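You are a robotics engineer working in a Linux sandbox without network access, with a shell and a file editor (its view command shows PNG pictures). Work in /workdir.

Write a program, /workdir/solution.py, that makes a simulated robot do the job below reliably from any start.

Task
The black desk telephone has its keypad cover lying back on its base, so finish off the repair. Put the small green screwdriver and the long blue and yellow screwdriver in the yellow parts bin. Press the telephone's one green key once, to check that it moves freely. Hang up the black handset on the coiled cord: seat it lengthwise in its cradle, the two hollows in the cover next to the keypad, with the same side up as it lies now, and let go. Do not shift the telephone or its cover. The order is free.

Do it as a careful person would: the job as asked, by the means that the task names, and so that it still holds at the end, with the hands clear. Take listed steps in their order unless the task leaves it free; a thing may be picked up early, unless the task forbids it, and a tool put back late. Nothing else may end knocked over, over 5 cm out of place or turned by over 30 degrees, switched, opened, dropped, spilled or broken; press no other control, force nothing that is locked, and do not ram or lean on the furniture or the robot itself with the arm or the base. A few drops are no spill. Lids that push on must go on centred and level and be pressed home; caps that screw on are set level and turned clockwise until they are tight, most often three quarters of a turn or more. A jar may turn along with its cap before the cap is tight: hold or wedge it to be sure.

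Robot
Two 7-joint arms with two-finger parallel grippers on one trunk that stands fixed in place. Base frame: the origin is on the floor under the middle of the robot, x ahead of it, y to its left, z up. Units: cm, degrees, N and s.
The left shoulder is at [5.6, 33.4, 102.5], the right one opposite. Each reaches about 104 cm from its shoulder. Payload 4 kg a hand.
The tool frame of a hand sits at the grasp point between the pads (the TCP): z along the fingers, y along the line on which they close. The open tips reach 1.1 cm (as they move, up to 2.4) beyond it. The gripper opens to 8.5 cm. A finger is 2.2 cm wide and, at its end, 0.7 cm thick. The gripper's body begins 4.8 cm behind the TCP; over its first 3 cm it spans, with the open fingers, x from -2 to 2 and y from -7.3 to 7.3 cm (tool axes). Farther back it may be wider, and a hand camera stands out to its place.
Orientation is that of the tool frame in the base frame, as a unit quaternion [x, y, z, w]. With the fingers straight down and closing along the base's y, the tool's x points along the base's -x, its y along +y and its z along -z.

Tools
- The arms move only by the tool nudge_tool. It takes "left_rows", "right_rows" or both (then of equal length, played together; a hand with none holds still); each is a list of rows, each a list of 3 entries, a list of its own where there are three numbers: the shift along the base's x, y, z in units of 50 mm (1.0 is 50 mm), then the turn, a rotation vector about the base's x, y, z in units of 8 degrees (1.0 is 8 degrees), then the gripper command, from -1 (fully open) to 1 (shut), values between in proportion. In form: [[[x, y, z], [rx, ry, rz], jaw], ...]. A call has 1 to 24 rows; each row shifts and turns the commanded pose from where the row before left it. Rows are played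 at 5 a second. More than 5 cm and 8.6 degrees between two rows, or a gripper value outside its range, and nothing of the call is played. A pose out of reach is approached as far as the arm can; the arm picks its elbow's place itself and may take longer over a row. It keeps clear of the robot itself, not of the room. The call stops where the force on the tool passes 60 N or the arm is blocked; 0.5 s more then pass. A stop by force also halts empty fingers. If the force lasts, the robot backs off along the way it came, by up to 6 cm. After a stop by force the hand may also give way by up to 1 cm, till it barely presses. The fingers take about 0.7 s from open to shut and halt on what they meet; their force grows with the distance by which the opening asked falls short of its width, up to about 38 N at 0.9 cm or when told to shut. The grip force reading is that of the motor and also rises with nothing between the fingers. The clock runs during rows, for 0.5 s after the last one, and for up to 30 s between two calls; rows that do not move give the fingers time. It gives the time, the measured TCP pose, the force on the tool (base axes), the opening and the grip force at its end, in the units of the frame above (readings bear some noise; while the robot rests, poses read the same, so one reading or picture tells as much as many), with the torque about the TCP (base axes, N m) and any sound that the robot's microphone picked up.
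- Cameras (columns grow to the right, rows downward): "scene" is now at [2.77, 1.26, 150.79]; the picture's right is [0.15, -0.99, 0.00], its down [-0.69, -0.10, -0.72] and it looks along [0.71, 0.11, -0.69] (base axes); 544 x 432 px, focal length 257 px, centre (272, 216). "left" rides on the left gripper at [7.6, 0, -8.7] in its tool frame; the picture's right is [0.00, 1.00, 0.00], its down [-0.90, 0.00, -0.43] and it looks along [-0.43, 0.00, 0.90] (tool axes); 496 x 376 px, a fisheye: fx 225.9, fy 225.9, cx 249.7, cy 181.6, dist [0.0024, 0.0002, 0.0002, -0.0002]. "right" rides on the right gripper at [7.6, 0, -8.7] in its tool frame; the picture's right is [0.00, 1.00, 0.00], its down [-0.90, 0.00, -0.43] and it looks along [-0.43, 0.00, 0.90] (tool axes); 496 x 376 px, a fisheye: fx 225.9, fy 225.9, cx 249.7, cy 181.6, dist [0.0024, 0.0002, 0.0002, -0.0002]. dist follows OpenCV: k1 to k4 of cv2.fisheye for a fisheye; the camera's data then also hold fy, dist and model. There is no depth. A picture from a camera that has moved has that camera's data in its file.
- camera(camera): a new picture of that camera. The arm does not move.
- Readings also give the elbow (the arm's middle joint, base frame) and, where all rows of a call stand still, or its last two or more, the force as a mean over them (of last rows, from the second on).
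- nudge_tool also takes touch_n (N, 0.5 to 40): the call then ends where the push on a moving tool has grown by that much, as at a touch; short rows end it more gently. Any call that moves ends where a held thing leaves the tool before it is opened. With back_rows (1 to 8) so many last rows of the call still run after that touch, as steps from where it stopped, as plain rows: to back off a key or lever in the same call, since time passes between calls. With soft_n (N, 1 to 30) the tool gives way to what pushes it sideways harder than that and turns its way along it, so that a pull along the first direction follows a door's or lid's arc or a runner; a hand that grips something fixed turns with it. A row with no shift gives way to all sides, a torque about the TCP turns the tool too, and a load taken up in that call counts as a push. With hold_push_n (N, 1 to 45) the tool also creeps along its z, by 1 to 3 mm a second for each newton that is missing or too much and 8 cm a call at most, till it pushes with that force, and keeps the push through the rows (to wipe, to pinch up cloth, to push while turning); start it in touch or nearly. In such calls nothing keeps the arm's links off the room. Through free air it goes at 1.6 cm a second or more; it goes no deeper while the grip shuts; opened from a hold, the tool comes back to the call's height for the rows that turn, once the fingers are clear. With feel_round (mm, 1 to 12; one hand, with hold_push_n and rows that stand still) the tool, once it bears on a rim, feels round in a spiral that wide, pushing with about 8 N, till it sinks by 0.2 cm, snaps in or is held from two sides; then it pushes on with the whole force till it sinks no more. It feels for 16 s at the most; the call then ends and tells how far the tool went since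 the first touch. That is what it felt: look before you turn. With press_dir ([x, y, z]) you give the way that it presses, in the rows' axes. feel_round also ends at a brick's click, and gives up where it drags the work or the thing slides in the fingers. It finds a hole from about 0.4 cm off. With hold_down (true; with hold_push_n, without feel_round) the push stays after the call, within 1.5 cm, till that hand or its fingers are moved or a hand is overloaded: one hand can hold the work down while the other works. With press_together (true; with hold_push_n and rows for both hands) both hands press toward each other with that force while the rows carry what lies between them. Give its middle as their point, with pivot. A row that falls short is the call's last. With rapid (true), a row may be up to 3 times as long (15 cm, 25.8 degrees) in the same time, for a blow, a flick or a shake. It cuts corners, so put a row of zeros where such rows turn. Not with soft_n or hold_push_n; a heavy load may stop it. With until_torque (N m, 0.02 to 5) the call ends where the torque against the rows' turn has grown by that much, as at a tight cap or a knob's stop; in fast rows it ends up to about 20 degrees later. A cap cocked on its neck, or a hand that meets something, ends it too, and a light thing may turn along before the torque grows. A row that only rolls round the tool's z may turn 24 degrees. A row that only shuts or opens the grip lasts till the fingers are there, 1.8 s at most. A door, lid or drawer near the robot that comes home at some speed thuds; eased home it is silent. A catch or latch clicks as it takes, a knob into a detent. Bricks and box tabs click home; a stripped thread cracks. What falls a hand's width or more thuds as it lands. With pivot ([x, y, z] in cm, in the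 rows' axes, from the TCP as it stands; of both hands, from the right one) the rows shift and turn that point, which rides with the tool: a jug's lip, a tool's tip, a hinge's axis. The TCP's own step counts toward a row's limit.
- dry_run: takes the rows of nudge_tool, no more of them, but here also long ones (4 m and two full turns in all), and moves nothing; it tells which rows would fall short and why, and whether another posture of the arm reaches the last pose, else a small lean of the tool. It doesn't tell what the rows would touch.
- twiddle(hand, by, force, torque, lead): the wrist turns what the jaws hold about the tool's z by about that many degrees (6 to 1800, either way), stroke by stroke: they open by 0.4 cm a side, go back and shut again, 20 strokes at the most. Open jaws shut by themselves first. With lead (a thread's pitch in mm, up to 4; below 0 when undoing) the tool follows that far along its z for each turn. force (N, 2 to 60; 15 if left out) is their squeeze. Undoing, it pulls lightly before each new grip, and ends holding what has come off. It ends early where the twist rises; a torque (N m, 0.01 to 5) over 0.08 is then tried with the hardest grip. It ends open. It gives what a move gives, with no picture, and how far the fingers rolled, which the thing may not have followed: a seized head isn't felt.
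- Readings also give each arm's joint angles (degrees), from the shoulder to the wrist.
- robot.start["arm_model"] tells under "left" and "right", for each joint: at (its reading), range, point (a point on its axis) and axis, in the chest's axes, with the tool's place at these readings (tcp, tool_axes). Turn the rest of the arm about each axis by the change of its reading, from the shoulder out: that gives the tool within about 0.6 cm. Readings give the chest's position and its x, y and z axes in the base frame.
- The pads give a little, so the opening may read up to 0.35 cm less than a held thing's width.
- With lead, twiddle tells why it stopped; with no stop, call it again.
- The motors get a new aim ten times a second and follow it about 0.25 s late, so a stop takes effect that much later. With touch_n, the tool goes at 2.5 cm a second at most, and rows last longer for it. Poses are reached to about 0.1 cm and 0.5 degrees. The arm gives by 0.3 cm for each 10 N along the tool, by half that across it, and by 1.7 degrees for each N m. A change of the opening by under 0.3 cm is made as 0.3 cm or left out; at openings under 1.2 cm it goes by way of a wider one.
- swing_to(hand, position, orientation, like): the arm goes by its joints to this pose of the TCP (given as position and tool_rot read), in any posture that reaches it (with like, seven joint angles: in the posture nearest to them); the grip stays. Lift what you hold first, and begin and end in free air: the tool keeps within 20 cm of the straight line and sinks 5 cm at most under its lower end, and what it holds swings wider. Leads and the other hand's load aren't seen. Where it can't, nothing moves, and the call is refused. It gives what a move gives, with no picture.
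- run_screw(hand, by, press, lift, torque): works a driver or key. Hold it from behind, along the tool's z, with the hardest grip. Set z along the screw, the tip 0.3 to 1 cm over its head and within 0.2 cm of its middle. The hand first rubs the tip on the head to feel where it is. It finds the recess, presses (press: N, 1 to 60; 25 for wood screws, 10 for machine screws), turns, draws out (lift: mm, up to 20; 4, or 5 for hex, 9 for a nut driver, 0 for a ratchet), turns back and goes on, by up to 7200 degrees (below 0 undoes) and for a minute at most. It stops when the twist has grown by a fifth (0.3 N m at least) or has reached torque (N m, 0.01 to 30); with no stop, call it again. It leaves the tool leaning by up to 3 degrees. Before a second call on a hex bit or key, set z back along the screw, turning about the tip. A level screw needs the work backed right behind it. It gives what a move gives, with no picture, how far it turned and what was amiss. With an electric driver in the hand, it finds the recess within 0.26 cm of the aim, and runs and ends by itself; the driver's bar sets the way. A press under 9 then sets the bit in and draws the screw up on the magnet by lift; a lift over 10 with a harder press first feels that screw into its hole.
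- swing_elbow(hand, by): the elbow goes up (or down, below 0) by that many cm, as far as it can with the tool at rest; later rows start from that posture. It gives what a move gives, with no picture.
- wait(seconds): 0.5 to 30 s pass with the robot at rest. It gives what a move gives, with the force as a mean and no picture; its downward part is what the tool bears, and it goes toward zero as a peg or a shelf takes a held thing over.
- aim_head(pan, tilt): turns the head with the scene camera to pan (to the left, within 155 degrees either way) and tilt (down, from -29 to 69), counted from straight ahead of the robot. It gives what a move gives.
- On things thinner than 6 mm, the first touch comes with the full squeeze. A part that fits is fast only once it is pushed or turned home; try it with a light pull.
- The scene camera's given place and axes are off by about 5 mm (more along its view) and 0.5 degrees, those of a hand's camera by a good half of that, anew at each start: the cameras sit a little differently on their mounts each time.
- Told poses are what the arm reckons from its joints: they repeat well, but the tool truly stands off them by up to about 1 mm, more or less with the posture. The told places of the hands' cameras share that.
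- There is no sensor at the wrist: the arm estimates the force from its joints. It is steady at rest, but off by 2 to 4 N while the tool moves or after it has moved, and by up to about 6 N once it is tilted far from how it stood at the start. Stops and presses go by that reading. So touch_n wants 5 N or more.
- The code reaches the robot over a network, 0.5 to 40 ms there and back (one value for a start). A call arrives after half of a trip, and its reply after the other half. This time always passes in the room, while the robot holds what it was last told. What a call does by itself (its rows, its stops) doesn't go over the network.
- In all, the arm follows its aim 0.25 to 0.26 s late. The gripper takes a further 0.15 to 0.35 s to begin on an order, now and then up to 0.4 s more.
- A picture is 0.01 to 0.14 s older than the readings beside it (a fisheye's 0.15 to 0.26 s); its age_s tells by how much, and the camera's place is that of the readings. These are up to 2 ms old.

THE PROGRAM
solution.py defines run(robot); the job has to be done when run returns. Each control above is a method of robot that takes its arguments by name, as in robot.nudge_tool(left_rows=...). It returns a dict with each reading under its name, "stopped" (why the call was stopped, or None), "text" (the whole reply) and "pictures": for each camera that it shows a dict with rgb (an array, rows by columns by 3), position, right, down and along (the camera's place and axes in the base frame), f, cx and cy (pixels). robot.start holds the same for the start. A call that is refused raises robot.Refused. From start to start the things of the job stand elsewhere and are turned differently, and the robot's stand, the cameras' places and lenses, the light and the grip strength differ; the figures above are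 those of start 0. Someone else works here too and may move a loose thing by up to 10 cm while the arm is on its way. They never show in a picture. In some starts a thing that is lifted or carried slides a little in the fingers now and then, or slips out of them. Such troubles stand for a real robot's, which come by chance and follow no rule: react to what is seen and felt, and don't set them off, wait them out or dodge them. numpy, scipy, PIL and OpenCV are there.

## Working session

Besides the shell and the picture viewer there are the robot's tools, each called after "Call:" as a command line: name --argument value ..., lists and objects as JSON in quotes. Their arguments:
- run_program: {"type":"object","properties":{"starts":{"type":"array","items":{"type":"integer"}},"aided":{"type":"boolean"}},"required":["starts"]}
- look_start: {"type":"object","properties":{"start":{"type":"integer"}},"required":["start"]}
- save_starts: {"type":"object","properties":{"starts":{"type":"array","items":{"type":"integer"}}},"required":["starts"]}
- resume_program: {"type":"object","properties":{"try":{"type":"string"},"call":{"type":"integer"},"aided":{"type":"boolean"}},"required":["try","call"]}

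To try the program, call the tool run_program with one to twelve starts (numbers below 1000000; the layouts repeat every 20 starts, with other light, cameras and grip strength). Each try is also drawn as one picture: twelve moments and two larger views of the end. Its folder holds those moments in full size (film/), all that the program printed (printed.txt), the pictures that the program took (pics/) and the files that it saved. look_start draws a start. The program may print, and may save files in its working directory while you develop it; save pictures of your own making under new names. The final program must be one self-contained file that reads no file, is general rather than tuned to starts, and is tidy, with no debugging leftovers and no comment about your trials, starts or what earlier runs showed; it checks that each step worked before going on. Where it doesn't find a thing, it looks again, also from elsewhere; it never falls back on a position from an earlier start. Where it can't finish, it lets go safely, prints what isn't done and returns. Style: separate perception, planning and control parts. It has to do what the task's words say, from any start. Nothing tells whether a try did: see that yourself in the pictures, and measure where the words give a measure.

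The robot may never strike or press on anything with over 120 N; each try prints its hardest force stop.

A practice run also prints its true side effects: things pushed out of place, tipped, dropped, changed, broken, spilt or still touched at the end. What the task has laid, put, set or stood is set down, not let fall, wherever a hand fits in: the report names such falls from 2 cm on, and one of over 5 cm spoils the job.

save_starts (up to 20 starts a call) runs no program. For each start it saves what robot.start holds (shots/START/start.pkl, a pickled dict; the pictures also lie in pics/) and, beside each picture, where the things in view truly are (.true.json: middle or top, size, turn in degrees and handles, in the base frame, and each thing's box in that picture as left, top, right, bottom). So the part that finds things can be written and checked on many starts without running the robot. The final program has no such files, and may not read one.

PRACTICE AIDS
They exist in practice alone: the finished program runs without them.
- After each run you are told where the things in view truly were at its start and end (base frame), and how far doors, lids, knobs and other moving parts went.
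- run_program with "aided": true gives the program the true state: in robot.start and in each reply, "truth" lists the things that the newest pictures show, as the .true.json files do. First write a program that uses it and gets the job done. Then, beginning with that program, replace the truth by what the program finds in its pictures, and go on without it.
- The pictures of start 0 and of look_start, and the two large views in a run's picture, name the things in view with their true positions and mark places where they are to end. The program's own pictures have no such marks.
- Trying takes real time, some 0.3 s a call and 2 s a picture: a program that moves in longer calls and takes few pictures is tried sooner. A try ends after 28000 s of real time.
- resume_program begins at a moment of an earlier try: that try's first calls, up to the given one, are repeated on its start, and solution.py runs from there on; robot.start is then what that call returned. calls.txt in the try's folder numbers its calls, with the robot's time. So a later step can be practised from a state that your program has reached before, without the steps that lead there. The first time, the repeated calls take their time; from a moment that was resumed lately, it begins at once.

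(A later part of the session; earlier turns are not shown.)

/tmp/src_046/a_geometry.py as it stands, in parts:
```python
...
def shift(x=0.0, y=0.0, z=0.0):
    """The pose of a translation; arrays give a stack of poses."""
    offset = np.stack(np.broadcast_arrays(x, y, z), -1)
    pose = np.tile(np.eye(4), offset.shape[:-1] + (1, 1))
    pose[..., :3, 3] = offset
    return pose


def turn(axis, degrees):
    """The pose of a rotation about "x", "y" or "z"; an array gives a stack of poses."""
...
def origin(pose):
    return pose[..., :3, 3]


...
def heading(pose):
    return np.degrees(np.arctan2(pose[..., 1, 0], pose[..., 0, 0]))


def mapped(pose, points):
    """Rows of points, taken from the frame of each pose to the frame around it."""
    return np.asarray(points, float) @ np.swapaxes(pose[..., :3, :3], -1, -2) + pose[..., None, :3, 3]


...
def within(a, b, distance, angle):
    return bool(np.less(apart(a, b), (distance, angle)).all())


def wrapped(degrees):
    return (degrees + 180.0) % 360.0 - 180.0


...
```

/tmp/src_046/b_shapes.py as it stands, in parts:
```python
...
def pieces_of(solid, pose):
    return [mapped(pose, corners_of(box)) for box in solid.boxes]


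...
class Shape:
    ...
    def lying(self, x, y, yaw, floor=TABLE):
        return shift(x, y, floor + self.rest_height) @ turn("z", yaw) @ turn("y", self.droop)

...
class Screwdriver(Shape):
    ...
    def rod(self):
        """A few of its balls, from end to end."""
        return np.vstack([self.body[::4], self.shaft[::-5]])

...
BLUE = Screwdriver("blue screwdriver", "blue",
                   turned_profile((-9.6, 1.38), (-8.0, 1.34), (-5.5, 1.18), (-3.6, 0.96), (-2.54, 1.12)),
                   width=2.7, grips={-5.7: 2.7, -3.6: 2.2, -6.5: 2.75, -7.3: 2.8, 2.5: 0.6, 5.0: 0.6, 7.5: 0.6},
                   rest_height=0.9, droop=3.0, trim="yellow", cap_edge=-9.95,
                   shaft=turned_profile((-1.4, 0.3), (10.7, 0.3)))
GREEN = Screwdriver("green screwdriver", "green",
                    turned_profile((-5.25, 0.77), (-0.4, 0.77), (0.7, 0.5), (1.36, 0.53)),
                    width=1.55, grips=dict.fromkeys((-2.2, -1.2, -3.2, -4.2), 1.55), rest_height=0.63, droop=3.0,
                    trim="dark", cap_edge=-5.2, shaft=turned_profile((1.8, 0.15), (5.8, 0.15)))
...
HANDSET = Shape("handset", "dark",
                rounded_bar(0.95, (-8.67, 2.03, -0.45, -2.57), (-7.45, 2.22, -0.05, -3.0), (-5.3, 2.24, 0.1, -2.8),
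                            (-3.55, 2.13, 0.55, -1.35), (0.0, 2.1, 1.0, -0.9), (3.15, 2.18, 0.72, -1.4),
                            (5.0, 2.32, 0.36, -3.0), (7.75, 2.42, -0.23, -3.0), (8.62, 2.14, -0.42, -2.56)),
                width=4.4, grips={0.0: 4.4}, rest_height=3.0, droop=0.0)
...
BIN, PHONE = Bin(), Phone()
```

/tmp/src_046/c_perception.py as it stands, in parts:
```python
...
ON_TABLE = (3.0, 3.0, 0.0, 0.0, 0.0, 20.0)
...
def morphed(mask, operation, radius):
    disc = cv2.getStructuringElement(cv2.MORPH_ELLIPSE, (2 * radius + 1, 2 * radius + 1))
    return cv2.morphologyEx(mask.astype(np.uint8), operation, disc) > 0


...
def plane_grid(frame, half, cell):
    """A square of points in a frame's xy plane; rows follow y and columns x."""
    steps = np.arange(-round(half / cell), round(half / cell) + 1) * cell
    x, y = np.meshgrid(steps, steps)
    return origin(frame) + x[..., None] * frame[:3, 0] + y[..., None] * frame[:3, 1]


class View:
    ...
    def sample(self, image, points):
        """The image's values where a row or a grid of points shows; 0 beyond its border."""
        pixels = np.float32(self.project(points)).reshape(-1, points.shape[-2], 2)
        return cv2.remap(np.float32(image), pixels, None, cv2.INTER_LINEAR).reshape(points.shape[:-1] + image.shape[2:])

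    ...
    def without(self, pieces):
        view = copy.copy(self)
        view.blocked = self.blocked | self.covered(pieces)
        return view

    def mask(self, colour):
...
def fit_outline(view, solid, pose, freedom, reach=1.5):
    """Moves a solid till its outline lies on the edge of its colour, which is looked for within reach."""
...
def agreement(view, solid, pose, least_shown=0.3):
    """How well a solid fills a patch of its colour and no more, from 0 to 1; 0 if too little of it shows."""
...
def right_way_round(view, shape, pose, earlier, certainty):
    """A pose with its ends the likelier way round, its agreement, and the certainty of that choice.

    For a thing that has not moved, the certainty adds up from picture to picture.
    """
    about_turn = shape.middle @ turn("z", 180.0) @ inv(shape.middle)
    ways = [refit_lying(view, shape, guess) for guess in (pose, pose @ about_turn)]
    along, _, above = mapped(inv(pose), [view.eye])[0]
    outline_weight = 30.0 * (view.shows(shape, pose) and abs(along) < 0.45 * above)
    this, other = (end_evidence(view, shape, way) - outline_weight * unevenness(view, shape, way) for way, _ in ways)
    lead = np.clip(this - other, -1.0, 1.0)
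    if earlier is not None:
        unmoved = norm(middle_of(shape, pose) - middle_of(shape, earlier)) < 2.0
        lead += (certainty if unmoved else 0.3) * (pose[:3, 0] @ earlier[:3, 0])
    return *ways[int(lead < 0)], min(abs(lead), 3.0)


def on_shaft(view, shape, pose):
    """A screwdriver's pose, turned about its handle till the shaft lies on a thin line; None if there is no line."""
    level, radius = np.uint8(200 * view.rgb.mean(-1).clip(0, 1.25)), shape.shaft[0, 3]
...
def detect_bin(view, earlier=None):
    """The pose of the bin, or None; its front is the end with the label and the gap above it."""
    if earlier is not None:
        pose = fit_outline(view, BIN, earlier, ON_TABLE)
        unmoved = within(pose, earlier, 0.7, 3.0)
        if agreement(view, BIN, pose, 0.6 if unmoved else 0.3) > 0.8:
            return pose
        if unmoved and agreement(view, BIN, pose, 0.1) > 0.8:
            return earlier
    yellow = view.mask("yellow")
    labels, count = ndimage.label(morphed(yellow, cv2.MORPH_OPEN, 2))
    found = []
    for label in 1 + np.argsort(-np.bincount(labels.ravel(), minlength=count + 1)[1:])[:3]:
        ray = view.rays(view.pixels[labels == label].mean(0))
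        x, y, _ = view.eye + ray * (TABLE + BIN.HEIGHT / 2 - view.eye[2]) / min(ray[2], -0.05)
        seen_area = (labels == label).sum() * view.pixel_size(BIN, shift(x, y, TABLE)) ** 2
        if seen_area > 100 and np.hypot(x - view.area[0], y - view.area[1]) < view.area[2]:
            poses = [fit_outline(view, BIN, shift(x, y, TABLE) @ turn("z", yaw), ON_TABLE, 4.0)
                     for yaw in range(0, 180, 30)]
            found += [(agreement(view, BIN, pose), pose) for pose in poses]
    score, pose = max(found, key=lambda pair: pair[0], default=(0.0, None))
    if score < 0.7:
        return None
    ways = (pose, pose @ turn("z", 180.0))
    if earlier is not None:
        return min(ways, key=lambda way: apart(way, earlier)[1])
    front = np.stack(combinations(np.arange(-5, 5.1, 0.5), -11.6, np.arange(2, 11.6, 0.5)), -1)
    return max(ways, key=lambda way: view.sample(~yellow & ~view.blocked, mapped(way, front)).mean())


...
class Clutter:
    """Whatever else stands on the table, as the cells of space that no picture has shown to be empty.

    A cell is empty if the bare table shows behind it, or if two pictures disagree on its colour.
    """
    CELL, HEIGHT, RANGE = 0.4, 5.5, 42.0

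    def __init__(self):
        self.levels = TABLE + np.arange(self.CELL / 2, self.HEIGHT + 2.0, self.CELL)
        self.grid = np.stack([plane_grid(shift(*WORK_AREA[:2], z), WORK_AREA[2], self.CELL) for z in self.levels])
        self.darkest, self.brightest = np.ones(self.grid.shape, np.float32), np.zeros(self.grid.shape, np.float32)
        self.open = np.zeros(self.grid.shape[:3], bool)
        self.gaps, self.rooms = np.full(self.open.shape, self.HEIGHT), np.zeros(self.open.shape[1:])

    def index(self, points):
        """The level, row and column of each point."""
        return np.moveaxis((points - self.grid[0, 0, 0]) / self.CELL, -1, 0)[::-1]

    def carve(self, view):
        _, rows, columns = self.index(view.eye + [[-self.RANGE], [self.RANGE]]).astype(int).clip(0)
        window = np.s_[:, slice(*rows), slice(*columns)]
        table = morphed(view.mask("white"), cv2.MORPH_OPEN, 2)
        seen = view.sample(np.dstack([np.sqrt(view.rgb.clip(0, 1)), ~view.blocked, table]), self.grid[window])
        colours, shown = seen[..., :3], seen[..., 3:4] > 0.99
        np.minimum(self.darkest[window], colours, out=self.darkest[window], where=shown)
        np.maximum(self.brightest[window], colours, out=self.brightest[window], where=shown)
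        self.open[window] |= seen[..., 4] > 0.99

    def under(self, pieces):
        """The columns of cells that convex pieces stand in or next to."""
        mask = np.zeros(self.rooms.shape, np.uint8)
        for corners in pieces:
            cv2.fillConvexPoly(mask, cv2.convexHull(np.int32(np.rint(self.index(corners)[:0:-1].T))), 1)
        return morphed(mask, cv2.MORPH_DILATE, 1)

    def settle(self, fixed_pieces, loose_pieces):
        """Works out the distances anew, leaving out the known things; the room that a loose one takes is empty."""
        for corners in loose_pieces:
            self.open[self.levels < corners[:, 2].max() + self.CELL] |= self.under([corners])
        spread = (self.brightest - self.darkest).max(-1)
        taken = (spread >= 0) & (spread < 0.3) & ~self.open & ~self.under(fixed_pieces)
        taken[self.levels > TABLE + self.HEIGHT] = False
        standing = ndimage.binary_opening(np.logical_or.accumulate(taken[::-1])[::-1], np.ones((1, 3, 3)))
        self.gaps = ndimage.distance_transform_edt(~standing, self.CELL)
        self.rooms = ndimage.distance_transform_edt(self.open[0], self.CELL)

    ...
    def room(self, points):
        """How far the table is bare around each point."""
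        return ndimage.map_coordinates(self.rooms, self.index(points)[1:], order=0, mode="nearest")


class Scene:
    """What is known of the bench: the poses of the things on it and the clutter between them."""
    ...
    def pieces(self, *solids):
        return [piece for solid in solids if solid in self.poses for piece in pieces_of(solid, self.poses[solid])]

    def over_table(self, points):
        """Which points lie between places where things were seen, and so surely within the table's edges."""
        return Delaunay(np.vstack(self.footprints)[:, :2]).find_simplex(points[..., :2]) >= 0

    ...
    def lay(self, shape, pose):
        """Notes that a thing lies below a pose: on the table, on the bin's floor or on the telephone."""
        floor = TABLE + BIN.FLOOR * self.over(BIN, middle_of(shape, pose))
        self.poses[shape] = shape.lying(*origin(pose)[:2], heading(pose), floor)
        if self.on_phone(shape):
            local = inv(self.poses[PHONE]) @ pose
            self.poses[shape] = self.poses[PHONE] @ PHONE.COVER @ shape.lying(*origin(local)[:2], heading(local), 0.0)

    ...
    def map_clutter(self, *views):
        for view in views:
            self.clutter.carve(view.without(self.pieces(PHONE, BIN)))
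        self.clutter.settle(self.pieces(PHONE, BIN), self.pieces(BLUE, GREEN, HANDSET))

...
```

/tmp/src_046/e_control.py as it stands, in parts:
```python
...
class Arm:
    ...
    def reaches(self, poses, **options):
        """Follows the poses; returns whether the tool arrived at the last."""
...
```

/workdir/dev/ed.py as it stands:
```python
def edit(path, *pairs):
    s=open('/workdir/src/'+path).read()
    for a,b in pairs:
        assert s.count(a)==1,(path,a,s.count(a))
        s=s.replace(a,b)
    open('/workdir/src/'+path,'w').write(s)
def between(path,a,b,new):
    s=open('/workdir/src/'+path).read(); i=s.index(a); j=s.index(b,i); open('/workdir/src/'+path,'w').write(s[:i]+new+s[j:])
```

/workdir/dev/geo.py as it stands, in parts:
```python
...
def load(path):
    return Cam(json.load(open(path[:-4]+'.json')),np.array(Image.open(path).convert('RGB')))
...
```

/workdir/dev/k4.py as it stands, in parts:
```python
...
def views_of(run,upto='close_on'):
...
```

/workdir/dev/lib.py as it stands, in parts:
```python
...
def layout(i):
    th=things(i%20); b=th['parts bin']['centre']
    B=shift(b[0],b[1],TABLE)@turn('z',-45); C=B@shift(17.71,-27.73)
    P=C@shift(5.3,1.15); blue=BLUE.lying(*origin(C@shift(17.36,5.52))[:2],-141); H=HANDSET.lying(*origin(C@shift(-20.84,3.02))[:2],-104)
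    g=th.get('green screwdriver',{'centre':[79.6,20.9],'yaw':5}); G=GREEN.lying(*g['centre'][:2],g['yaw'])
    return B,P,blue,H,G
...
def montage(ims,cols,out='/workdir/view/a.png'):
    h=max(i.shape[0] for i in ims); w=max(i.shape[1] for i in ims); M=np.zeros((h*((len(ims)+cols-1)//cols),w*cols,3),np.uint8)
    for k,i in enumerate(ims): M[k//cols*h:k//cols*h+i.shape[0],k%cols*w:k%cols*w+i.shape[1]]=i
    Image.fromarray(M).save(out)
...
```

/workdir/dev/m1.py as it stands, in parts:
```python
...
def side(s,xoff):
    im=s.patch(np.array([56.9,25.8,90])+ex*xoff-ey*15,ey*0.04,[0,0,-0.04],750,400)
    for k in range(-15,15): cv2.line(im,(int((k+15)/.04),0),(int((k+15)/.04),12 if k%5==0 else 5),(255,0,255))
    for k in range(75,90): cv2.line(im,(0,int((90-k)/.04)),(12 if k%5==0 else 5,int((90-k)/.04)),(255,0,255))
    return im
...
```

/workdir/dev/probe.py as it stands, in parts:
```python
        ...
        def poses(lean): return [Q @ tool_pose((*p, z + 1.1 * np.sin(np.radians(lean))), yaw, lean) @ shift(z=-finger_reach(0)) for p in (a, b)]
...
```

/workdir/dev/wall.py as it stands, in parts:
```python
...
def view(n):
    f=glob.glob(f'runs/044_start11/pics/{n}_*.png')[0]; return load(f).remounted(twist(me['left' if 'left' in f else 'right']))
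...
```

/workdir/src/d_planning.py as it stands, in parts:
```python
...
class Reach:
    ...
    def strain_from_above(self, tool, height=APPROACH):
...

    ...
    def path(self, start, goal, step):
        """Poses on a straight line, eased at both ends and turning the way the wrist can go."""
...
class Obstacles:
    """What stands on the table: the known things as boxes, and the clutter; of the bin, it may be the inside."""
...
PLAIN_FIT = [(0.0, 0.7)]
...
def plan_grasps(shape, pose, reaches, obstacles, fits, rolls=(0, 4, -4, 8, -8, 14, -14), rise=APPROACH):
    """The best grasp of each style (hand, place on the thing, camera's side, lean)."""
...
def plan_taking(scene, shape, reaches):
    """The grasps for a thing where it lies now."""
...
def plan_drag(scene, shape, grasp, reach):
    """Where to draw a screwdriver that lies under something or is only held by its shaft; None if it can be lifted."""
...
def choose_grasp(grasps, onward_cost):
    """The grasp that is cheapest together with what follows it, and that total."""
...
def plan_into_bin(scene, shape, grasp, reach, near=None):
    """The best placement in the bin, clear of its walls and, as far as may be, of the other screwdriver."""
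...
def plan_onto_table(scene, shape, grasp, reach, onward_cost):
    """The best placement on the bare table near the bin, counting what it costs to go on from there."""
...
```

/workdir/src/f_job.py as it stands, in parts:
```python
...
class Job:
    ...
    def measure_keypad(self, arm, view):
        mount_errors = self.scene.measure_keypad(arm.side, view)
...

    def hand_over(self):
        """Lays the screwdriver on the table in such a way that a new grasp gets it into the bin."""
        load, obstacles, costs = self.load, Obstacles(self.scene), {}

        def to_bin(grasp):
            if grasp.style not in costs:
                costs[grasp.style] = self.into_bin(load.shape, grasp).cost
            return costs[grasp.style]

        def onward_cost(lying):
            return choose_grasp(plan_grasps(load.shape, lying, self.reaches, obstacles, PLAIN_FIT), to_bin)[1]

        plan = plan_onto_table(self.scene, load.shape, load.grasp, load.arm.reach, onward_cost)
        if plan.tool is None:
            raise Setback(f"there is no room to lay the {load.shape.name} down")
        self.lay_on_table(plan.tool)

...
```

```bash
cd /workdir && python - <<'E'
import sys; sys.path.insert(0,'dev')
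from ed import *
edit('c_perception.py',
('''    CELL, HEIGHT, RANGE = 0.4, 5.5, 42.0
''','''    CELL, HEIGHT, RANGE, SHADE = 0.4, 5.5, 42.0, 4.0
'''),
('''    def under(self, pieces):
        """The columns of cells that convex pieces stand in or next to."""''','''    def under(self, pieces, margin=CELL):
        """The columns of cells that convex pieces stand in, and those within a margin."""'''),
('''        return morphed(mask, cv2.MORPH_DILATE, 1)

    def settle''','''        return morphed(mask, cv2.MORPH_DILATE, round(margin / self.CELL))

    def settle'''),
('''        standing = ndimage.binary_opening(np.logical_or.accumulate(taken[::-1])[::-1], np.ones((1, 3, 3)))
''','''        flat = np.ones((1, 3, 3))
        standing = ndimage.binary_opening(np.logical_or.accumulate(taken[::-1])[::-1], flat)
        # What nowhere reaches out of a fixed thing's shade is merely its shadow.
        standing = ndimage.binary_propagation(standing & ~self.under(fixed_pieces, self.SHADE), flat, standing)
'''),
('''    if earlier is not None:
        pose = fit_outline(view, BIN, earlier, ON_TABLE)
        unmoved = within(pose, earlier, 0.7, 3.0)
        if agreement(view, BIN, pose, 0.6 if unmoved else 0.3) > 0.8:
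            return pose
        if unmoved and agreement(view, BIN, pose, 0.1) > 0.8:
            return earlier
''','''    if earlier is not None:
        pose = fit_outline(view, BIN, earlier, ON_TABLE)
        unmoved = within(pose, earlier, 0.7, 3.0)
        if agreement(view, BIN, pose, 0.6 if unmoved else 0.3) > 0.8:
            return pose
        if unmoved and agreement(view, BIN, pose, 0.1) > 0.6:
            return earlier
'''),
('''            found += [(agreement(view, BIN, pose), pose) for pose in poses]
''','''            # A part of the bin looks much the same lengthwise and crosswise, so a turn needs most of it in view.
            turned = [earlier is None or abs(pose[:3, 0] @ earlier[:3, 0]) < 0.8 for pose in poses]
            found += [(agreement(view, BIN, pose, 0.7 if new else 0.3), pose) for pose, new in zip(poses, turned)]
'''))
E
cat > dev/r3.py <<'E'
from k5 import *
A,Bs=np.array((-13.3,14.1)),np.array((-15.6,10.7))
for f in sorted(glob.glob('/workdir/runs/*/log.txt')):
    run=f.split('/')[-2]; i=int(run.split('start')[1]); B,P=layout(i)[:2]; shape=GREEN
    for l in open(f):
        if '> stow' in l: shape=BLUE if 'blue' in l else GREEN
        m=re.search(r'plan_onto_table.*Placement\(([\d.]+).*thing \(([-\d.]+) ([-\d.]+) [\d.]+\|yaw ([-\d.]+)',l)
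        if m:
            c,x,y,yaw=map(float,m.groups()); p=inv(P)@shape.lying(x,y,yaw); r=mapped(p,shape.rod[:,:3])[:,:2]
            print(run,i%20,shape.name[:5],c,origin(p)[:2].round(1),round(heading(p)),'gap A %.1f B %.1f'%tuple((norm(r-s,axis=1)-shape.rod[:,3]).min() for s in (A,Bs)))
        m=re.search(r'locate parts bin \(([-\d.]+) ([-\d.]+) [\d.]+\|yaw ([-\d.]+)',l)
        if m and abs(wrapped(float(m.group(3))+45))>8 and not run.startswith('051'): print('   BIN',run,m.groups())
E
cd dev && python r3.py
```

```text
019_start20 0 blue  4.14 [-5.2 16.9] -135 gap A 3.4 B 2.8
019_start24 4 blue  3.18 [-10.2  16.6] -135 gap A 0.2 B 0.6
019_start39 19 blue  3.7 [ 4.9 18.1] -30 gap A 11.9 B 15.9
020_start27 7 blue  5.11 [-9.1 15.4] -135 gap A 1.7 B 1.1
020_start27 7 blue  3.71 [-13.4  14. ] 90 gap A -0.0 B 1.2
020_start30 10 blue  3.62 [-3.3 18.1] -150 gap A 1.2 B 3.4
020_start44 4 blue  4.01 [-10.4  16.5] -150 gap A 0.3 B 2.1
021_start29 9 blue  2.04 [-8.7 18. ] -120 gap A 1.8 B 2.2
021_start32 12 blue  1.91 [-5.5 17. ] -150 gap A 1.3 B 1.0
021_start33 13 blue  1.69 [-6.8 18.5] -135 gap A 1.2 B 1.0
021_start35 15 blue  2.65 [-7.5 16.7] -135 gap A 2.0 B 1.3
021_start36 16 blue  2.27 [-7.2 16.3] -135 gap A 2.5 B 1.8
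021_start37 17 blue  2.02 [-9. 18.] -120 gap A 1.5 B 1.9
021_start40 0 blue  2.56 [-9.5 15.6] -120 gap A 2.3 B 2.5
021_start41 1 blue  2.33 [-9.  15.4] -135 gap A 1.8 B 1.2
021_start47 7 blue  3.25 [-7.4 16.6] -135 gap A 2.2 B 1.5
023_start43 3 blue  2.28 [-5.5 17. ] -150 gap A 1.2 B 1.0
023_start45 5 blue  1.81 [-9.1 18. ] -120 gap A 1.4 B 1.8
023_start46 6 blue  1.76 [-8.5 18. ] -120 gap A 1.9 B 2.4
023_start57 17 blue  2.25 [-8.7 15.1] -135 gap A 2.3 B 1.7
024_start34 14 blue  1.85 [-5.  25.4] 105 gap A 9.6 B 12.8
025_start60 0 blue  2.69 [-9.6 15.1] -120 gap A 2.5 B 2.7
025_start61 1 blue  2.38 [-6.1 18. ] -135 gap A 2.1 B 1.7
025_start63 3 blue  2.3 [-8.9 15.3] -135 gap A 2.0 B 1.4
   BIN 025_start64 ('62.06', '36.89', '-134.4')
025_start64 4 blue  3.08 [-10.5  16.7] -135 gap A -0.1 B 0.5
025_start64 4 blue  3.31 [-18.    1.3] -75 gap A 6.6 B 3.4
025_start65 5 blue  1.99 [-7.8 16.4] -135 gap A 2.0 B 1.3
025_start66 6 blue  1.75 [-7.9 17.1] -135 gap A 1.4 B 0.9
025_start67 7 blue  3.37 [-7.4 16.5] -135 gap A 2.2 B 1.6
026_start62 2 blue  1.54 [-7.7 27.9] 105 gap A 7.9 B 11.7
026_start65 5 blue  2.21 [-9.2 15.4] -135 gap A 1.7 B 1.1
026_start66 6 blue  1.76 [-7.4 16.9] -135 gap A 2.0 B 1.2
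026_start69 9 blue  1.66 [-7.5 16.6] -135 gap A 2.1 B 1.4
026_start70 10 blue  2.61 [-9.7 15.7] -135 gap A 1.1 B 0.5
026_start70 10 blue  4.6 [-6.1 32.1] 90 gap A 9.7 B 13.7
027_start65 5 blue  2.21 [-8.9 17.8] -120 gap A 1.6 B 2.0
028_start72 12 blue  1.78 [-8.5 17.8] -120 gap A 2.0 B 2.4
028_start73 13 blue  1.95 [-7.6 16.7] -135 gap A 1.9 B 1.3
028_start75 15 blue  1.93 [-9.2 15.3] -135 gap A 1.7 B 1.1
028_start76 16 blue  2.05 [-7.3 16.6] -135 gap A 2.2 B 1.5
028_start77 17 blue  1.89 [-7.6 19.4] -120 gap A 2.0 B 2.4
028_start79 19 blue  2.68 [-10.1  16.6] -120 gap A 1.2 B 1.6
028_start80 0 blue  2.56 [-8.9 17.8] -120 gap A 1.6 B 2.0
032_start100 0 blue  2.88 [-10.4  16.7] -135 gap A -0.1 B 0.6
032_start120 0 blue  2.63 [-11.1  17.2] -135 gap A 0.3 B 1.2
032_start81 1 blue  2.47 [-9.4 15.4] -120 gap A 2.5 B 2.7
032_start83 3 blue  2.35 [-5.1 17. ] -150 gap A 1.3 B 1.3
032_start83 3 blue  2.64 [-9.2 15.8] -150 gap A 0.5 B 1.2
   BIN 032_start84 ('61.15', '33.90', '-114.7')
032_start84 4 blue  3.06 [-10.6  13.8] -120 gap A 2.3 B 2.4
032_start85 5 blue  1.96 [-7.2 16.5] -135 gap A 2.3 B 1.6
032_start86 6 blue  1.75 [-8.2 17.4] -135 gap A 1.1 B 0.6
032_start87 7 blue  2.93 [-10.3  13.7] -120 gap A 2.6 B 2.7
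032_start88 8 blue  1.88 [-8.8 18.1] -120 gap A 1.6 B 2.0
032_start89 9 blue  1.88 [-9.6 16. ] -135 gap A 0.9 B 0.6
032_start90 10 blue  2.51 [-8.9 15.3] -135 gap A 1.9 B 1.3
040_start99 19 blue  2.42 [-9. 15.] -135 gap A 2.1 B 1.4
040_start99 19 blue  2.19 [-8.4 17.3] -135 gap A 0.9 B 0.6
043_start18 18 blue  1.86 [-0.3 23.9] 135 gap A 15.8 B 19.7
051_start104 4 blue  3.01 [-10.7  14.6] -120 gap A 1.7 B 2.0
```

```bash
cd /workdir && cat > dev/r4.py <<'E'
from k5 import *
from multiprocessing import Pool
def one(run):
    i=int(run.split('start')[1]); B,P=layout(i)[:2]
    grid=plane_grid(P@shift(-8,14,0.2),24,0.4); n=np.zeros(grid.shape[:2]); s=n.copy()
    for v in views_of(run,'hand_over'):
        v=v.without(pieces_of(BIN,B)+pieces_of(PHONE,P))
        white=v.mask('white'); ground=morphed(white,cv2.MORPH_CLOSE,4)
        level=v.rgb.mean(-1); faint=level<TH*ndimage.grey_closing(level,7)
        speck=morphed(ground&faint,cv2.MORPH_DILATE,2)
        n+=v.sample(ground,grid); s+=v.sample(speck&ground,grid)
    r=s/(n+2)
    im=cv2.applyColorMap(np.uint8(r.clip(0,1)*255),cv2.COLORMAP_JET)[...,::-1].copy(); im[n<0.5]=90
    im=cv2.resize(im[::-1],None,fx=3,fy=3,interpolation=cv2.INTER_NEAREST); cv2.putText(im,run,(5,15),0,0.5,(255,255,255))
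    loc=mapped(inv(P),grid.reshape(-1,3))[:,:2]
    return im,[round(float(r.ravel()[norm(loc-q,axis=1)<1].max()),2) for q in ((-13.3,14.1),(-15.6,10.7),(-20.8,2),(-19,-1.1))]
TH=float(sys.argv[1])
runs=['032_start%d'%k for k in (81,83,84,85,86,87,88,89,90,100,120)]+['051_start104']+['028_start%d'%k for k in (72,73,75)]
with Pool(4) as p: out=p.map(one,runs)
for r,o in zip(runs,out): print(r,o[1])
montage([o[0] for o in out],5)
E
cd dev && python r4.py 0.88
```

```text
multiprocessing.pool.RemoteTraceback: 
"""
Traceback (most recent call last):
  File "/workdir/dev/r4.py", line 6, in one
    for v in views_of(run,'hand_over'):
             ~~~~~~~~^^^^^^^^^^^^^^^^^
  File "/workdir/dev/k4.py", line 13, in views_of
    return [load(pic(run,c),o,twist(np.array(mounts[s]))) for c,s,o in out]
                 ~~~^^^^^^^
  File "/workdir/dev/k1.py", line 11, in pic
    return fs[n]
           ~~^^^
IndexError: list index out of range
"""

The above exception was the direct cause of the following exception:

Traceback (most recent call last):
  File "/workdir/dev/r4.py", line 19, in <module>
    with Pool(4) as p: out=p.map(one,runs)
                           ~~~~~^^^^^^^^^^
IndexError: list index out of range
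```

View /workdir/view/a.png

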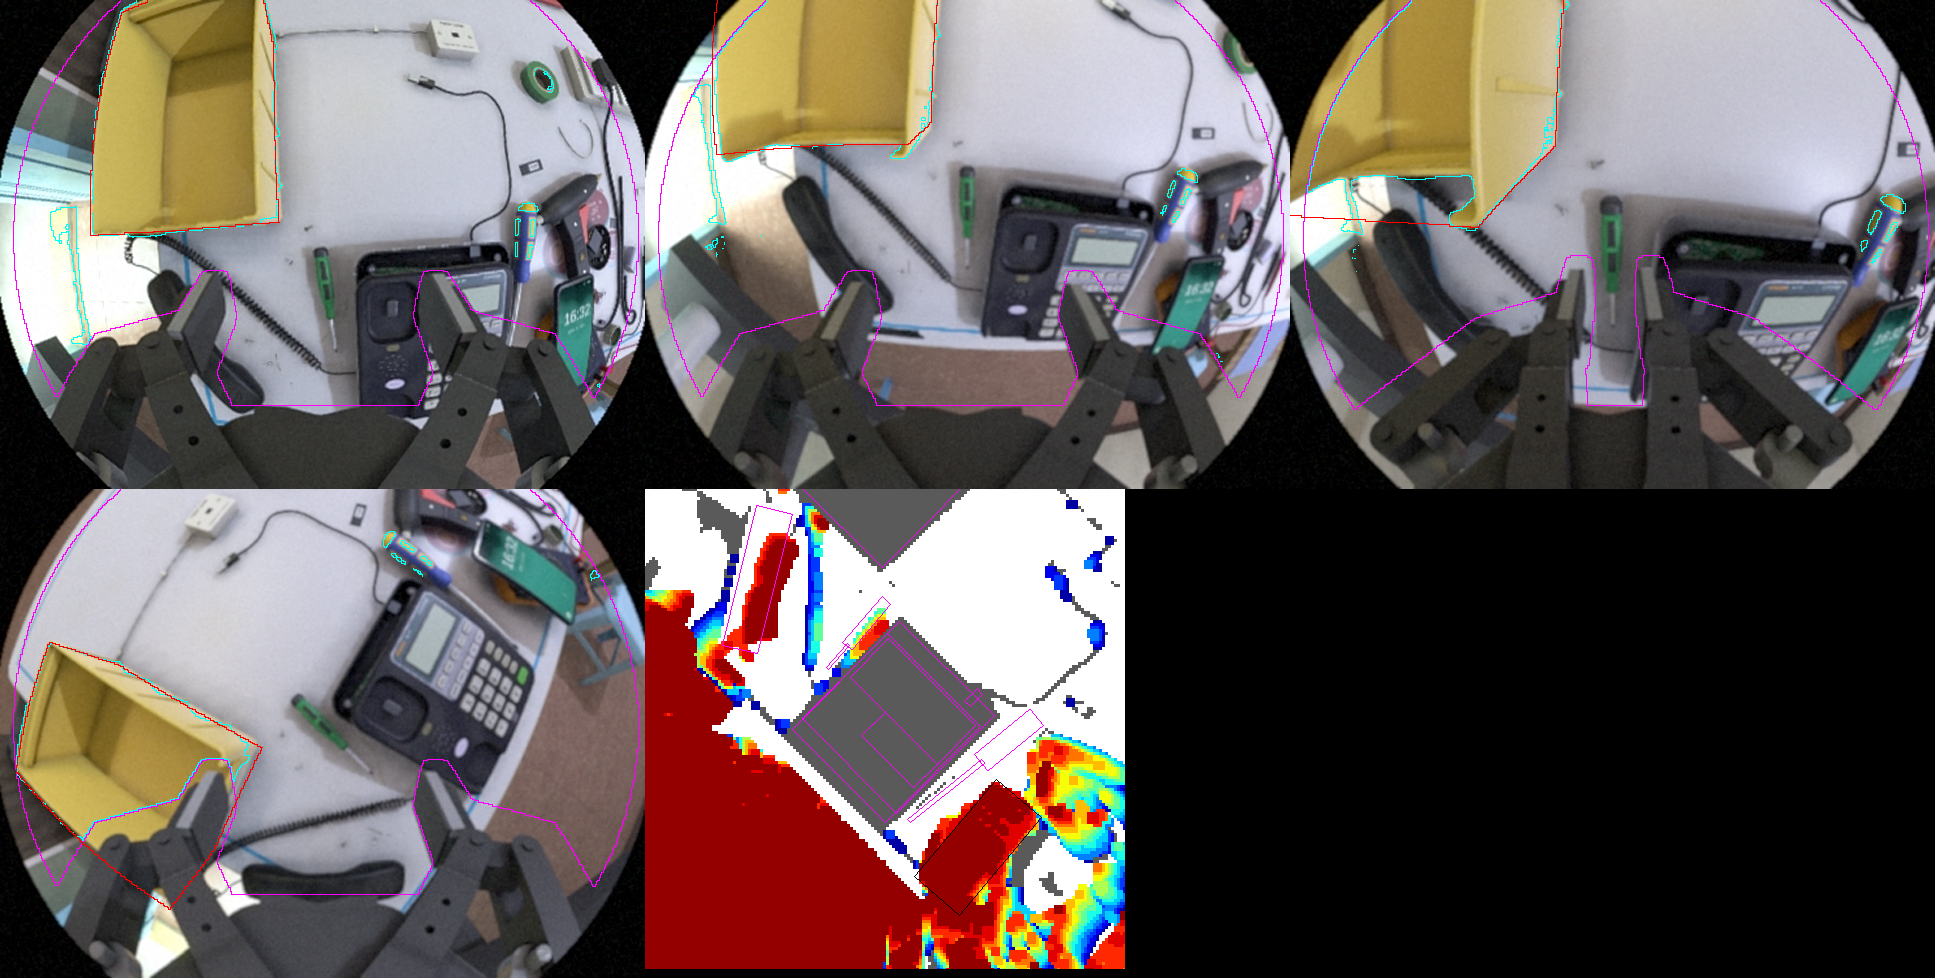

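```bash
cd /workdir && sed -n 1,14p dev/k1.py; for d in runs/0[2-5]*; do n=$(ls $d/pics/*.png 2>/dev/null | wc -l); echo -n "${d#runs/}:$n "; done; df -h /workdir | tail -1
```

```text
from lib import *
import re
def pic(run,call):
    n=0
    for l in open(f'/workdir/runs/{run}/calls.txt'):
        m=re.match(r'\s*(\d+)',l)
        if m and 'camera' in l.split()[:4]:
            if int(m.group(1))==call: break
            n+=1
    fs=[f for f in sorted(glob.glob(f'/workdir/runs/{run}/pics/*.png')) if not os.path.basename(f).startswith('000')]
    return fs[n]
def P(x,y,z,yaw,pitch): return shift(x,y,z)@turn('z',yaw)@turn('y',pitch)
if __name__=='__main__':
    ims=[]
020_start22:0 020_start26:0 020_start27:0 020_start28:0 020_start30:0 020_start44:0 021_start29:0 021_start31:0 021_start32:0 021_start33:0 021_start34:0 021_start35:0 021_start36:0 021_start37:0 021_start38:0 021_start40:0 021_start41:0 021_start47:0 022_start37:0 023_start42:0 023_start43:0 023_start45:0 023_start46:0 023_start54:0 023_start57:0 024_start34:0 025_start60:0 025_start61:0 025_start62:0 025_start63:0 025_start64:0 025_start65:0 025_start66:0 025_start67:0 026_start62:0 026_start65:0 026_start66:0 026_start68:0 026_start69:0 026_start70:0 027_start65:0 028_start71:0 028_start72:0 028_start73:0 028_start74:0 028_start75:0 028_start76:0 028_start77:0 028_start78:0 028_start79:0 028_start80:0 029_start72:0 030_start72:0 031_start72:0 032_start100:0 032_start120:0 032_start81:0 032_start82:0 032_start83:0 032_start84:0 032_start85:0 032_start86:0 032_start87:0 032_start88:0 032_start89:0 032_start90:0 033_start88:0 034_start88:0 035_start88:0 036_start88:0 037_start88:0 038_start88:0 039_start101:0 039_start91:0 039_start92:0 039_start93:0 039_start94:0 039_start95:0 039_start96:0 039_start97:0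 039_start98:0 039_start99:0 040_start91:0 040_start98:0 040_start99:0 041_start99:19 042_start91:15 043_start11:26 043_start12:25 043_start14:42 043_start17:24 043_start18:30 043_start8:25 044_start11:32 045_start11:25 045_start12:25 045_start14:28 045_start6:35 045_start8:32 046_start102:34 046_start103:42 046_start104:53 046_start105:47 046_start106:43 046_start107:48 046_start108:35 046_start109:42 046_start110:41 046_start111:36 047_start11:19 047_start12:19 047_start2:19 047_start6:19 047_start8:19 048_start11:23 048_start12:23 048_start2:23 048_start6:23 048_start8:23 049_start1:23 049_start13:19 049_start3:19 049_start7:19 050_start11:21 050_start12:21 050_start13:21 050_start15:21 050_start2:21 050_start3:25 050_start6:35 050_start7:21 051_start104:48 /dev/vda        252G  2.3G   79G   3% /
```

```bash
cd /workdir && cat > dev/r0.py <<'E'
from k5 import *
def replay_views(run,count=16):
    """The first hand pictures of a run, remounted by the keypad fit."""
    i=int(run.split('start')[1]); fs=[f for f in sorted(glob.glob(f'/workdir/runs/{run}/pics/*.png')) if not os.path.basename(f).startswith('000') and 'scene' not in f][:count]
    sc=Scene(); sc.poses[PHONE]=layout(i)[1]; side=lambda f:'left' if 'left' in f else 'right'; me=None
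    for f in fs[:6]: me=sc.measure_keypad(side(f),load(f)) or me
    vs=[load(f,8.5,me[side(f)]) for f in fs]
    return [v for k,v in enumerate(vs) if k in (0,1,2,3,4,5,7,8,9,14,15)]
E
sed -i -e 's/from k5 import/from r0 import/' -e "s/views_of(run,'hand_over')/replay_views(run)/" -e "s/^runs=.*/runs=['046_start%d'%k for k in range(102,112)]/" dev/r4.py && cd dev && python r4.py 0.88
```

```text
046_start102 [0.67, 0.75, 0.5, 0.71]
046_start103 [0.57, 0.71, 0.5, 0.5]
046_start104 [0.78, 0.73, 0.75, 0.7]
046_start105 [0.67, 0.67, 0.5, 0.66]
046_start106 [0.62, 0.75, 0.71, 0.68]
046_start107 [0.78, 0.79, 0.78, 0.78]
046_start108 [0.57, 0.78, 0.71, 0.71]
046_start109 [0.43, 0.71, 0.75, 0.78]
046_start110 [0.71, 0.71, 0.75, 0.71]
046_start111 [0.57, 0.71, 0.73, 0.71]
```

View /workdir/view/a.png

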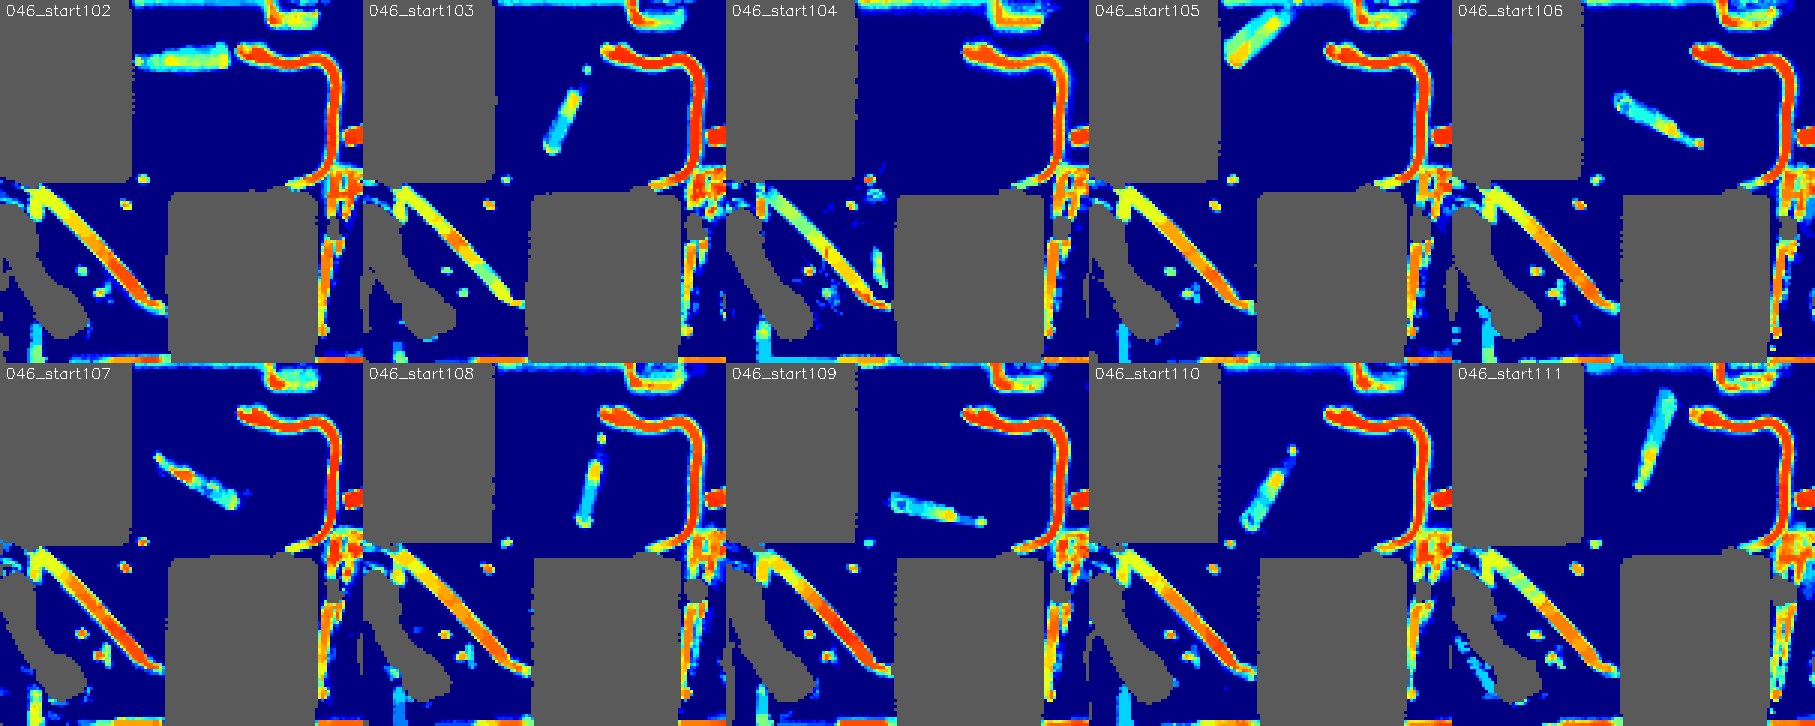

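```bash
cd /workdir && python - <<'E'
import sys; sys.path.insert(0,'dev')
from ed import *
edit('c_perception.py',
('''    A cell is empty if the bare table shows behind it, or if two pictures disagree on its colour.
''','''    A cell is empty if the bare table shows behind it, or if two pictures disagree on its colour.
    Things smaller than a cell, such as loose screws, are kept as specks that show in many pictures.
'''),
('''np.zeros(self.open.shape[1:])

    def index''','''np.zeros(self.open.shape[1:])
        self.looks, self.specks = np.zeros((2, *self.rooms.shape))

    def index'''),
('''        table = morphed(view.mask("white"), cv2.MORPH_OPEN, 2)
''','''        table, ground = morphed(white, cv2.MORPH_OPEN, 2), morphed(white, cv2.MORPH_CLOSE, 4)
'''),
('''        window = np.s_[:, slice(*rows), slice(*columns)]
''','''        window, white = np.s_[..., slice(*rows), slice(*columns)], view.mask("white")
'''))
between('c_perception.py','    def carve(self, view):','    def under(self, pieces','''    def carve(self, view):
        _, rows, columns = self.index(view.eye + [[-self.RANGE], [self.RANGE]]).astype(int).clip(0)
        window, white = np.s_[:, slice(*rows), slice(*columns)], view.mask("white")
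        table = morphed(white, cv2.MORPH_OPEN, 2)
        seen = view.sample(np.dstack([np.sqrt(view.rgb.clip(0, 1)), ~view.blocked, table]), self.grid[window])
        colours, shown = seen[..., :3], seen[..., 3:4] > 0.99
        np.minimum(self.darkest[window], colours, out=self.darkest[window], where=shown)
        np.maximum(self.brightest[window], colours, out=self.brightest[window], where=shown)
        self.open[window] |= seen[..., 4] > 0.99
        ground = morphed(white, cv2.MORPH_CLOSE, 4)
        for count, mask in ((self.looks, ground), (self.specks, morphed(ground & ~white, cv2.MORPH_DILATE, 2))):
            count[window[1:]] += view.sample(mask, self.grid[window][0])

''')
edit('c_perception.py',
('''|= self.under([corners])
''','''|= self.under([corners])
        self.specks[self.under(loose_pieces, 1.2)] = 0
'''),
('''edt(self.open[0], self.CELL)''','''edt(self.open[0] & (self.specks < 0.3 * (self.looks + 2)), self.CELL)'''))
E
cat > dev/r5.py <<'E'
from r0 import *
from multiprocessing import Pool
S=np.array(((-13.3,14.1),(-15.6,10.7),(-20.8,2),(-19,-1.1)))
def scene_for(i):
    j=i if 2<=i<=11 else (2,3,5,6,7,8,9,10,11)[i%9]; run='046_start%d'%(100+j) if j!=4 else '051_start104'
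    sc=Scene(); sc.poses=dict(zip((BIN,PHONE,BLUE,HANDSET,GREEN),layout(i)))
    D=layout(i)[0]@inv(layout(j)[0]); vs=replay_views(run)
    if j==4: vs=vs[:9]
    for v in vs: v.pose=D@v.pose
    sc.footprints=sc.pieces(*sc.poses); sc.poses[GREEN]=D@layout(j)[4]
    t=time.time(); sc.map_clutter(*vs); sc.t=time.time()-t
    return sc
def job(i):
    sc=scene_for(i); P=sc.poses[PHONE]; s='%2d '%i
    if i==4:
        g=min(plan_taking(sc,GREEN,RS),key=lambda g:g.cost); s+='green %s %.1f drag %s\n   '%(g.style,g.cost,plan_drag(sc,GREEN,g,reaches[g.side]))
    sc.lay(GREEN,sc.poses[BIN]@shift(3,6)@turn('z',-55))
    s+='rooms %s '%sc.clutter.room(mapped(P,np.c_[S,[0]*4])).round(1)
    into=lambda g: plan_into_bin(sc,BLUE,g,reaches[g.side])
    g,c=choose_grasp(plan_taking(sc,BLUE,RS),lambda g:min(into(g).cost,3.0))
    s+='%s %.1f drag %s'%(g.style,g.cost,plan_drag(sc,BLUE,g,reaches[g.side]) is not None)
    sc.poses.pop(BLUE); plan=None
    if into(g).cost>3.5:
        ob,costs=Obstacles(sc),{}
        def to_bin(g):
            if g.style not in costs: costs[g.style]=into(g).cost
            return costs[g.style]
        onward=lambda l: choose_grasp(plan_grasps(BLUE,l,RS,ob,PLAIN_FIT),to_bin)
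        plan=plan_onto_table(sc,BLUE,g,reaches[g.side],lambda l:onward(l)[1])
        if plan.tool is None: s+=' NO ROOM'; plan=None
        else:
            p=inv(P)@plan.thing; r=mapped(p,BLUE.rod[:,:3])[:,:2]; g2,c2=onward(plan.thing)
            s+=' -> %.1f at %s %d strain %.1f next %s %.1f/%.1f gaps %s'%(plan.cost,origin(p)[:2].round(1),heading(p),reaches[g.side].strain_from_above(plan.tool),g2.style,g2.cost,c2,np.round([(norm(r-q,axis=1)-BLUE.rod[:,3]).min() for q in S[:3]],1))
    grid=plane_grid(P@shift(-8,14,0.2),24,0.16); rm=sc.clutter.room(grid)
    im=cv2.applyColorMap(np.uint8((rm/5).clip(0,1)*255),cv2.COLORMAP_BONE)[...,::-1].copy(); im[rm==0]=(120,0,0); im[~sc.over_table(grid)]//=2
    if plan: 
        for q,rad in zip(r,BLUE.rod[:,3]): cv2.circle(im,(int((q[0]+32)/0.16),int((q[1]+10)/0.16)),int(rad/0.16+0.5),(0,90,255),-1)
    im=im[::-1].copy(); cv2.putText(im,str(i),(5,20),0,0.7,(255,255,0))
    return s,im
if __name__=='__main__':
    print(BLUE.shaft[:,0],BLUE.body[:,0])
    with Pool(4) as pool: out=pool.map(job,range(20))
    print('\n'.join(o[0] for o in out)); montage([o[1] for o in out],7)
E
cd dev && time python r5.py
```

```text
[-1.4  -1.05 -0.71 -0.36 -0.02  0.33  0.67  1.02  1.37  1.71  2.06  2.4   2.75  3.09  3.44  3.79  4.13  4.48  4.82  5.17  5.51  5.86  6.21  6.55  6.9   7.24  7.59  7.93  8.28  8.63  8.97
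  9.32  9.66 10.01 10.35 10.7 ] [-9.6  -9.28 -8.96 -8.64 -8.32 -8.   -7.69 -7.38 -7.06 -6.75 -6.44 -6.12 -5.81 -5.5  -5.18 -4.87 -4.55 -4.23 -3.92 -3.6  -3.33 -3.07 -2.81 -2.54]
 0 rooms [0. 0. 0. 0.] ('right', -5.7, 180, 30) 10.1 drag False -> 2.6 at [-8.9 15.3] -120 strain 0.1 next ('left', -5.7, 180, 12) 0.1/1.2 gaps [3.  3.2 7.4]
 1 rooms [0. 0. 0. 0.] ('right', -5.7, 180, 18) 6.6 drag True -> 2.4 at [-6.  18.1] -135 strain 0.1 next ('left', -3.6, 180, 6) 0.3/1.3 gaps [ 2.1  1.7 10.9]
 2 rooms [0. 0. 0. 0.] ('right', -3.6, 0, 6) 5.3 drag False
 3 rooms [0. 0. 0. 0.] ('right', -5.7, 180, 18) 7.2 drag True -> 2.1 at [-8.9 18.1] -120 strain 0.0 next ('left', -5.7, 180, 24) 0.3/1.6 gaps [1.5 2.  9.2]
 4 green ('left', -4.2, 180, -12) 1.6 drag None
   rooms [0. 0. 0. 0.] ('right', -3.6, 180, 18) 8.3 drag True -> 4.6 at [-8.9 15.3] -120 strain 0.9 next ('left', -3.6, 180, 6) 0.3/1.3 gaps [3.  3.2 7.4]
 5 rooms [0. 0. 0. 0.] ('right', -3.6, 180, 6) 8.2 drag False -> 2.6 at [-1.8 22.3] 165 strain 0.0 next ('left', -5.7, 180, 24) 0.3/1.5 gaps [10.6 14.5 24.4]
 6 rooms [0. 0. 0. 0.] ('right', 2.5, 180, 6) 10.0 drag True
 7 rooms [0. 0. 0. 0.] ('right', -3.6, 180, 18) 9.0 drag False -> 4.5 at [-8.9 15.3] -120 strain 0.9 next ('left', -3.6, 180, 6) 0.3/1.3 gaps [3.  3.2 7.4]
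 8 rooms [0. 0. 0. 0.] ('right', -3.6, 0, 6) 5.8 drag False
 9 rooms [0. 0. 0. 0.] ('right', -3.6, 180, 6) 7.2 drag False -> 2.1 at [-8.9 18.1] -120 strain 0.3 next ('left', -5.7, 0, -12) 0.1/1.2 gaps [1.5 2.  9.2]
10 rooms [0. 0. 0. 0.] ('right', -6.5, 0, -24) 8.1 drag False -> 2.4 at [-8.9 15.3] -135 strain 0.0 next ('left', -5.7, 180, 12) 0.2/1.4 gaps [2.  1.4 6.9]
11 rooms [0. 0. 0. 0.] ('right', -3.6, 0, 6) 6.6 drag True
12 rooms [0.4 0.  0.  0. ] ('right', 2.5, 180, 6) 9.5 drag True
13 rooms [0. 0. 0. 0.] ('right', -5.7, 0, -18) 8.0 drag False -> 1.9 at [-6.  18.1] -135 strain 0.0 next ('left', -3.6, 180, 6) 0.3/1.3 gaps [ 2.1  1.7 10.9]
14 rooms [0. 0. 0. 0.] ('right', -5.7, 0, -12) 4.5 drag False -> 1.9 at [-6.  18.1] -135 strain 0.1 next ('left', -3.6, 180, 6) 0.3/1.3 gaps [ 2.1  1.7 10.9]
15 rooms [0. 0. 0. 0.] ('right', -5.7, 180, 18) 8.0 drag False -> 2.7 at [-8.9 15.3] -135 strain 0.3 next ('left', -3.6, 180, 6) 0.3/1.3 gaps [2.  1.4 6.9]
16 rooms [0. 0. 0. 0.] ('right', -5.7, 180, 12) 5.5 drag False -> 2.0 at [-8.9 15.3] -135 strain 0.0 next ('left', -3.6, 180, 6) 0.3/1.3 gaps [2.  1.4 6.9]
17 rooms [0. 0. 0. 0.] ('right', -6.5, 0, 0) 7.7 drag True
18 rooms [0. 0. 0. 0.] ('right', -3.6, 0, 6) 5.3 drag False
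19 rooms [0. 0. 0. 0.] ('right', -5.7, 180, 18) 6.6 drag True -> 2.4 at [-6.  18.1] -135 strain 0.1 next ('left', -3.6, 180, 6) 0.3/1.3 gaps [ 2.1  1.7 10.9]
real	1m45.624s
user	3m25.954s
sys	0m2.847s
```

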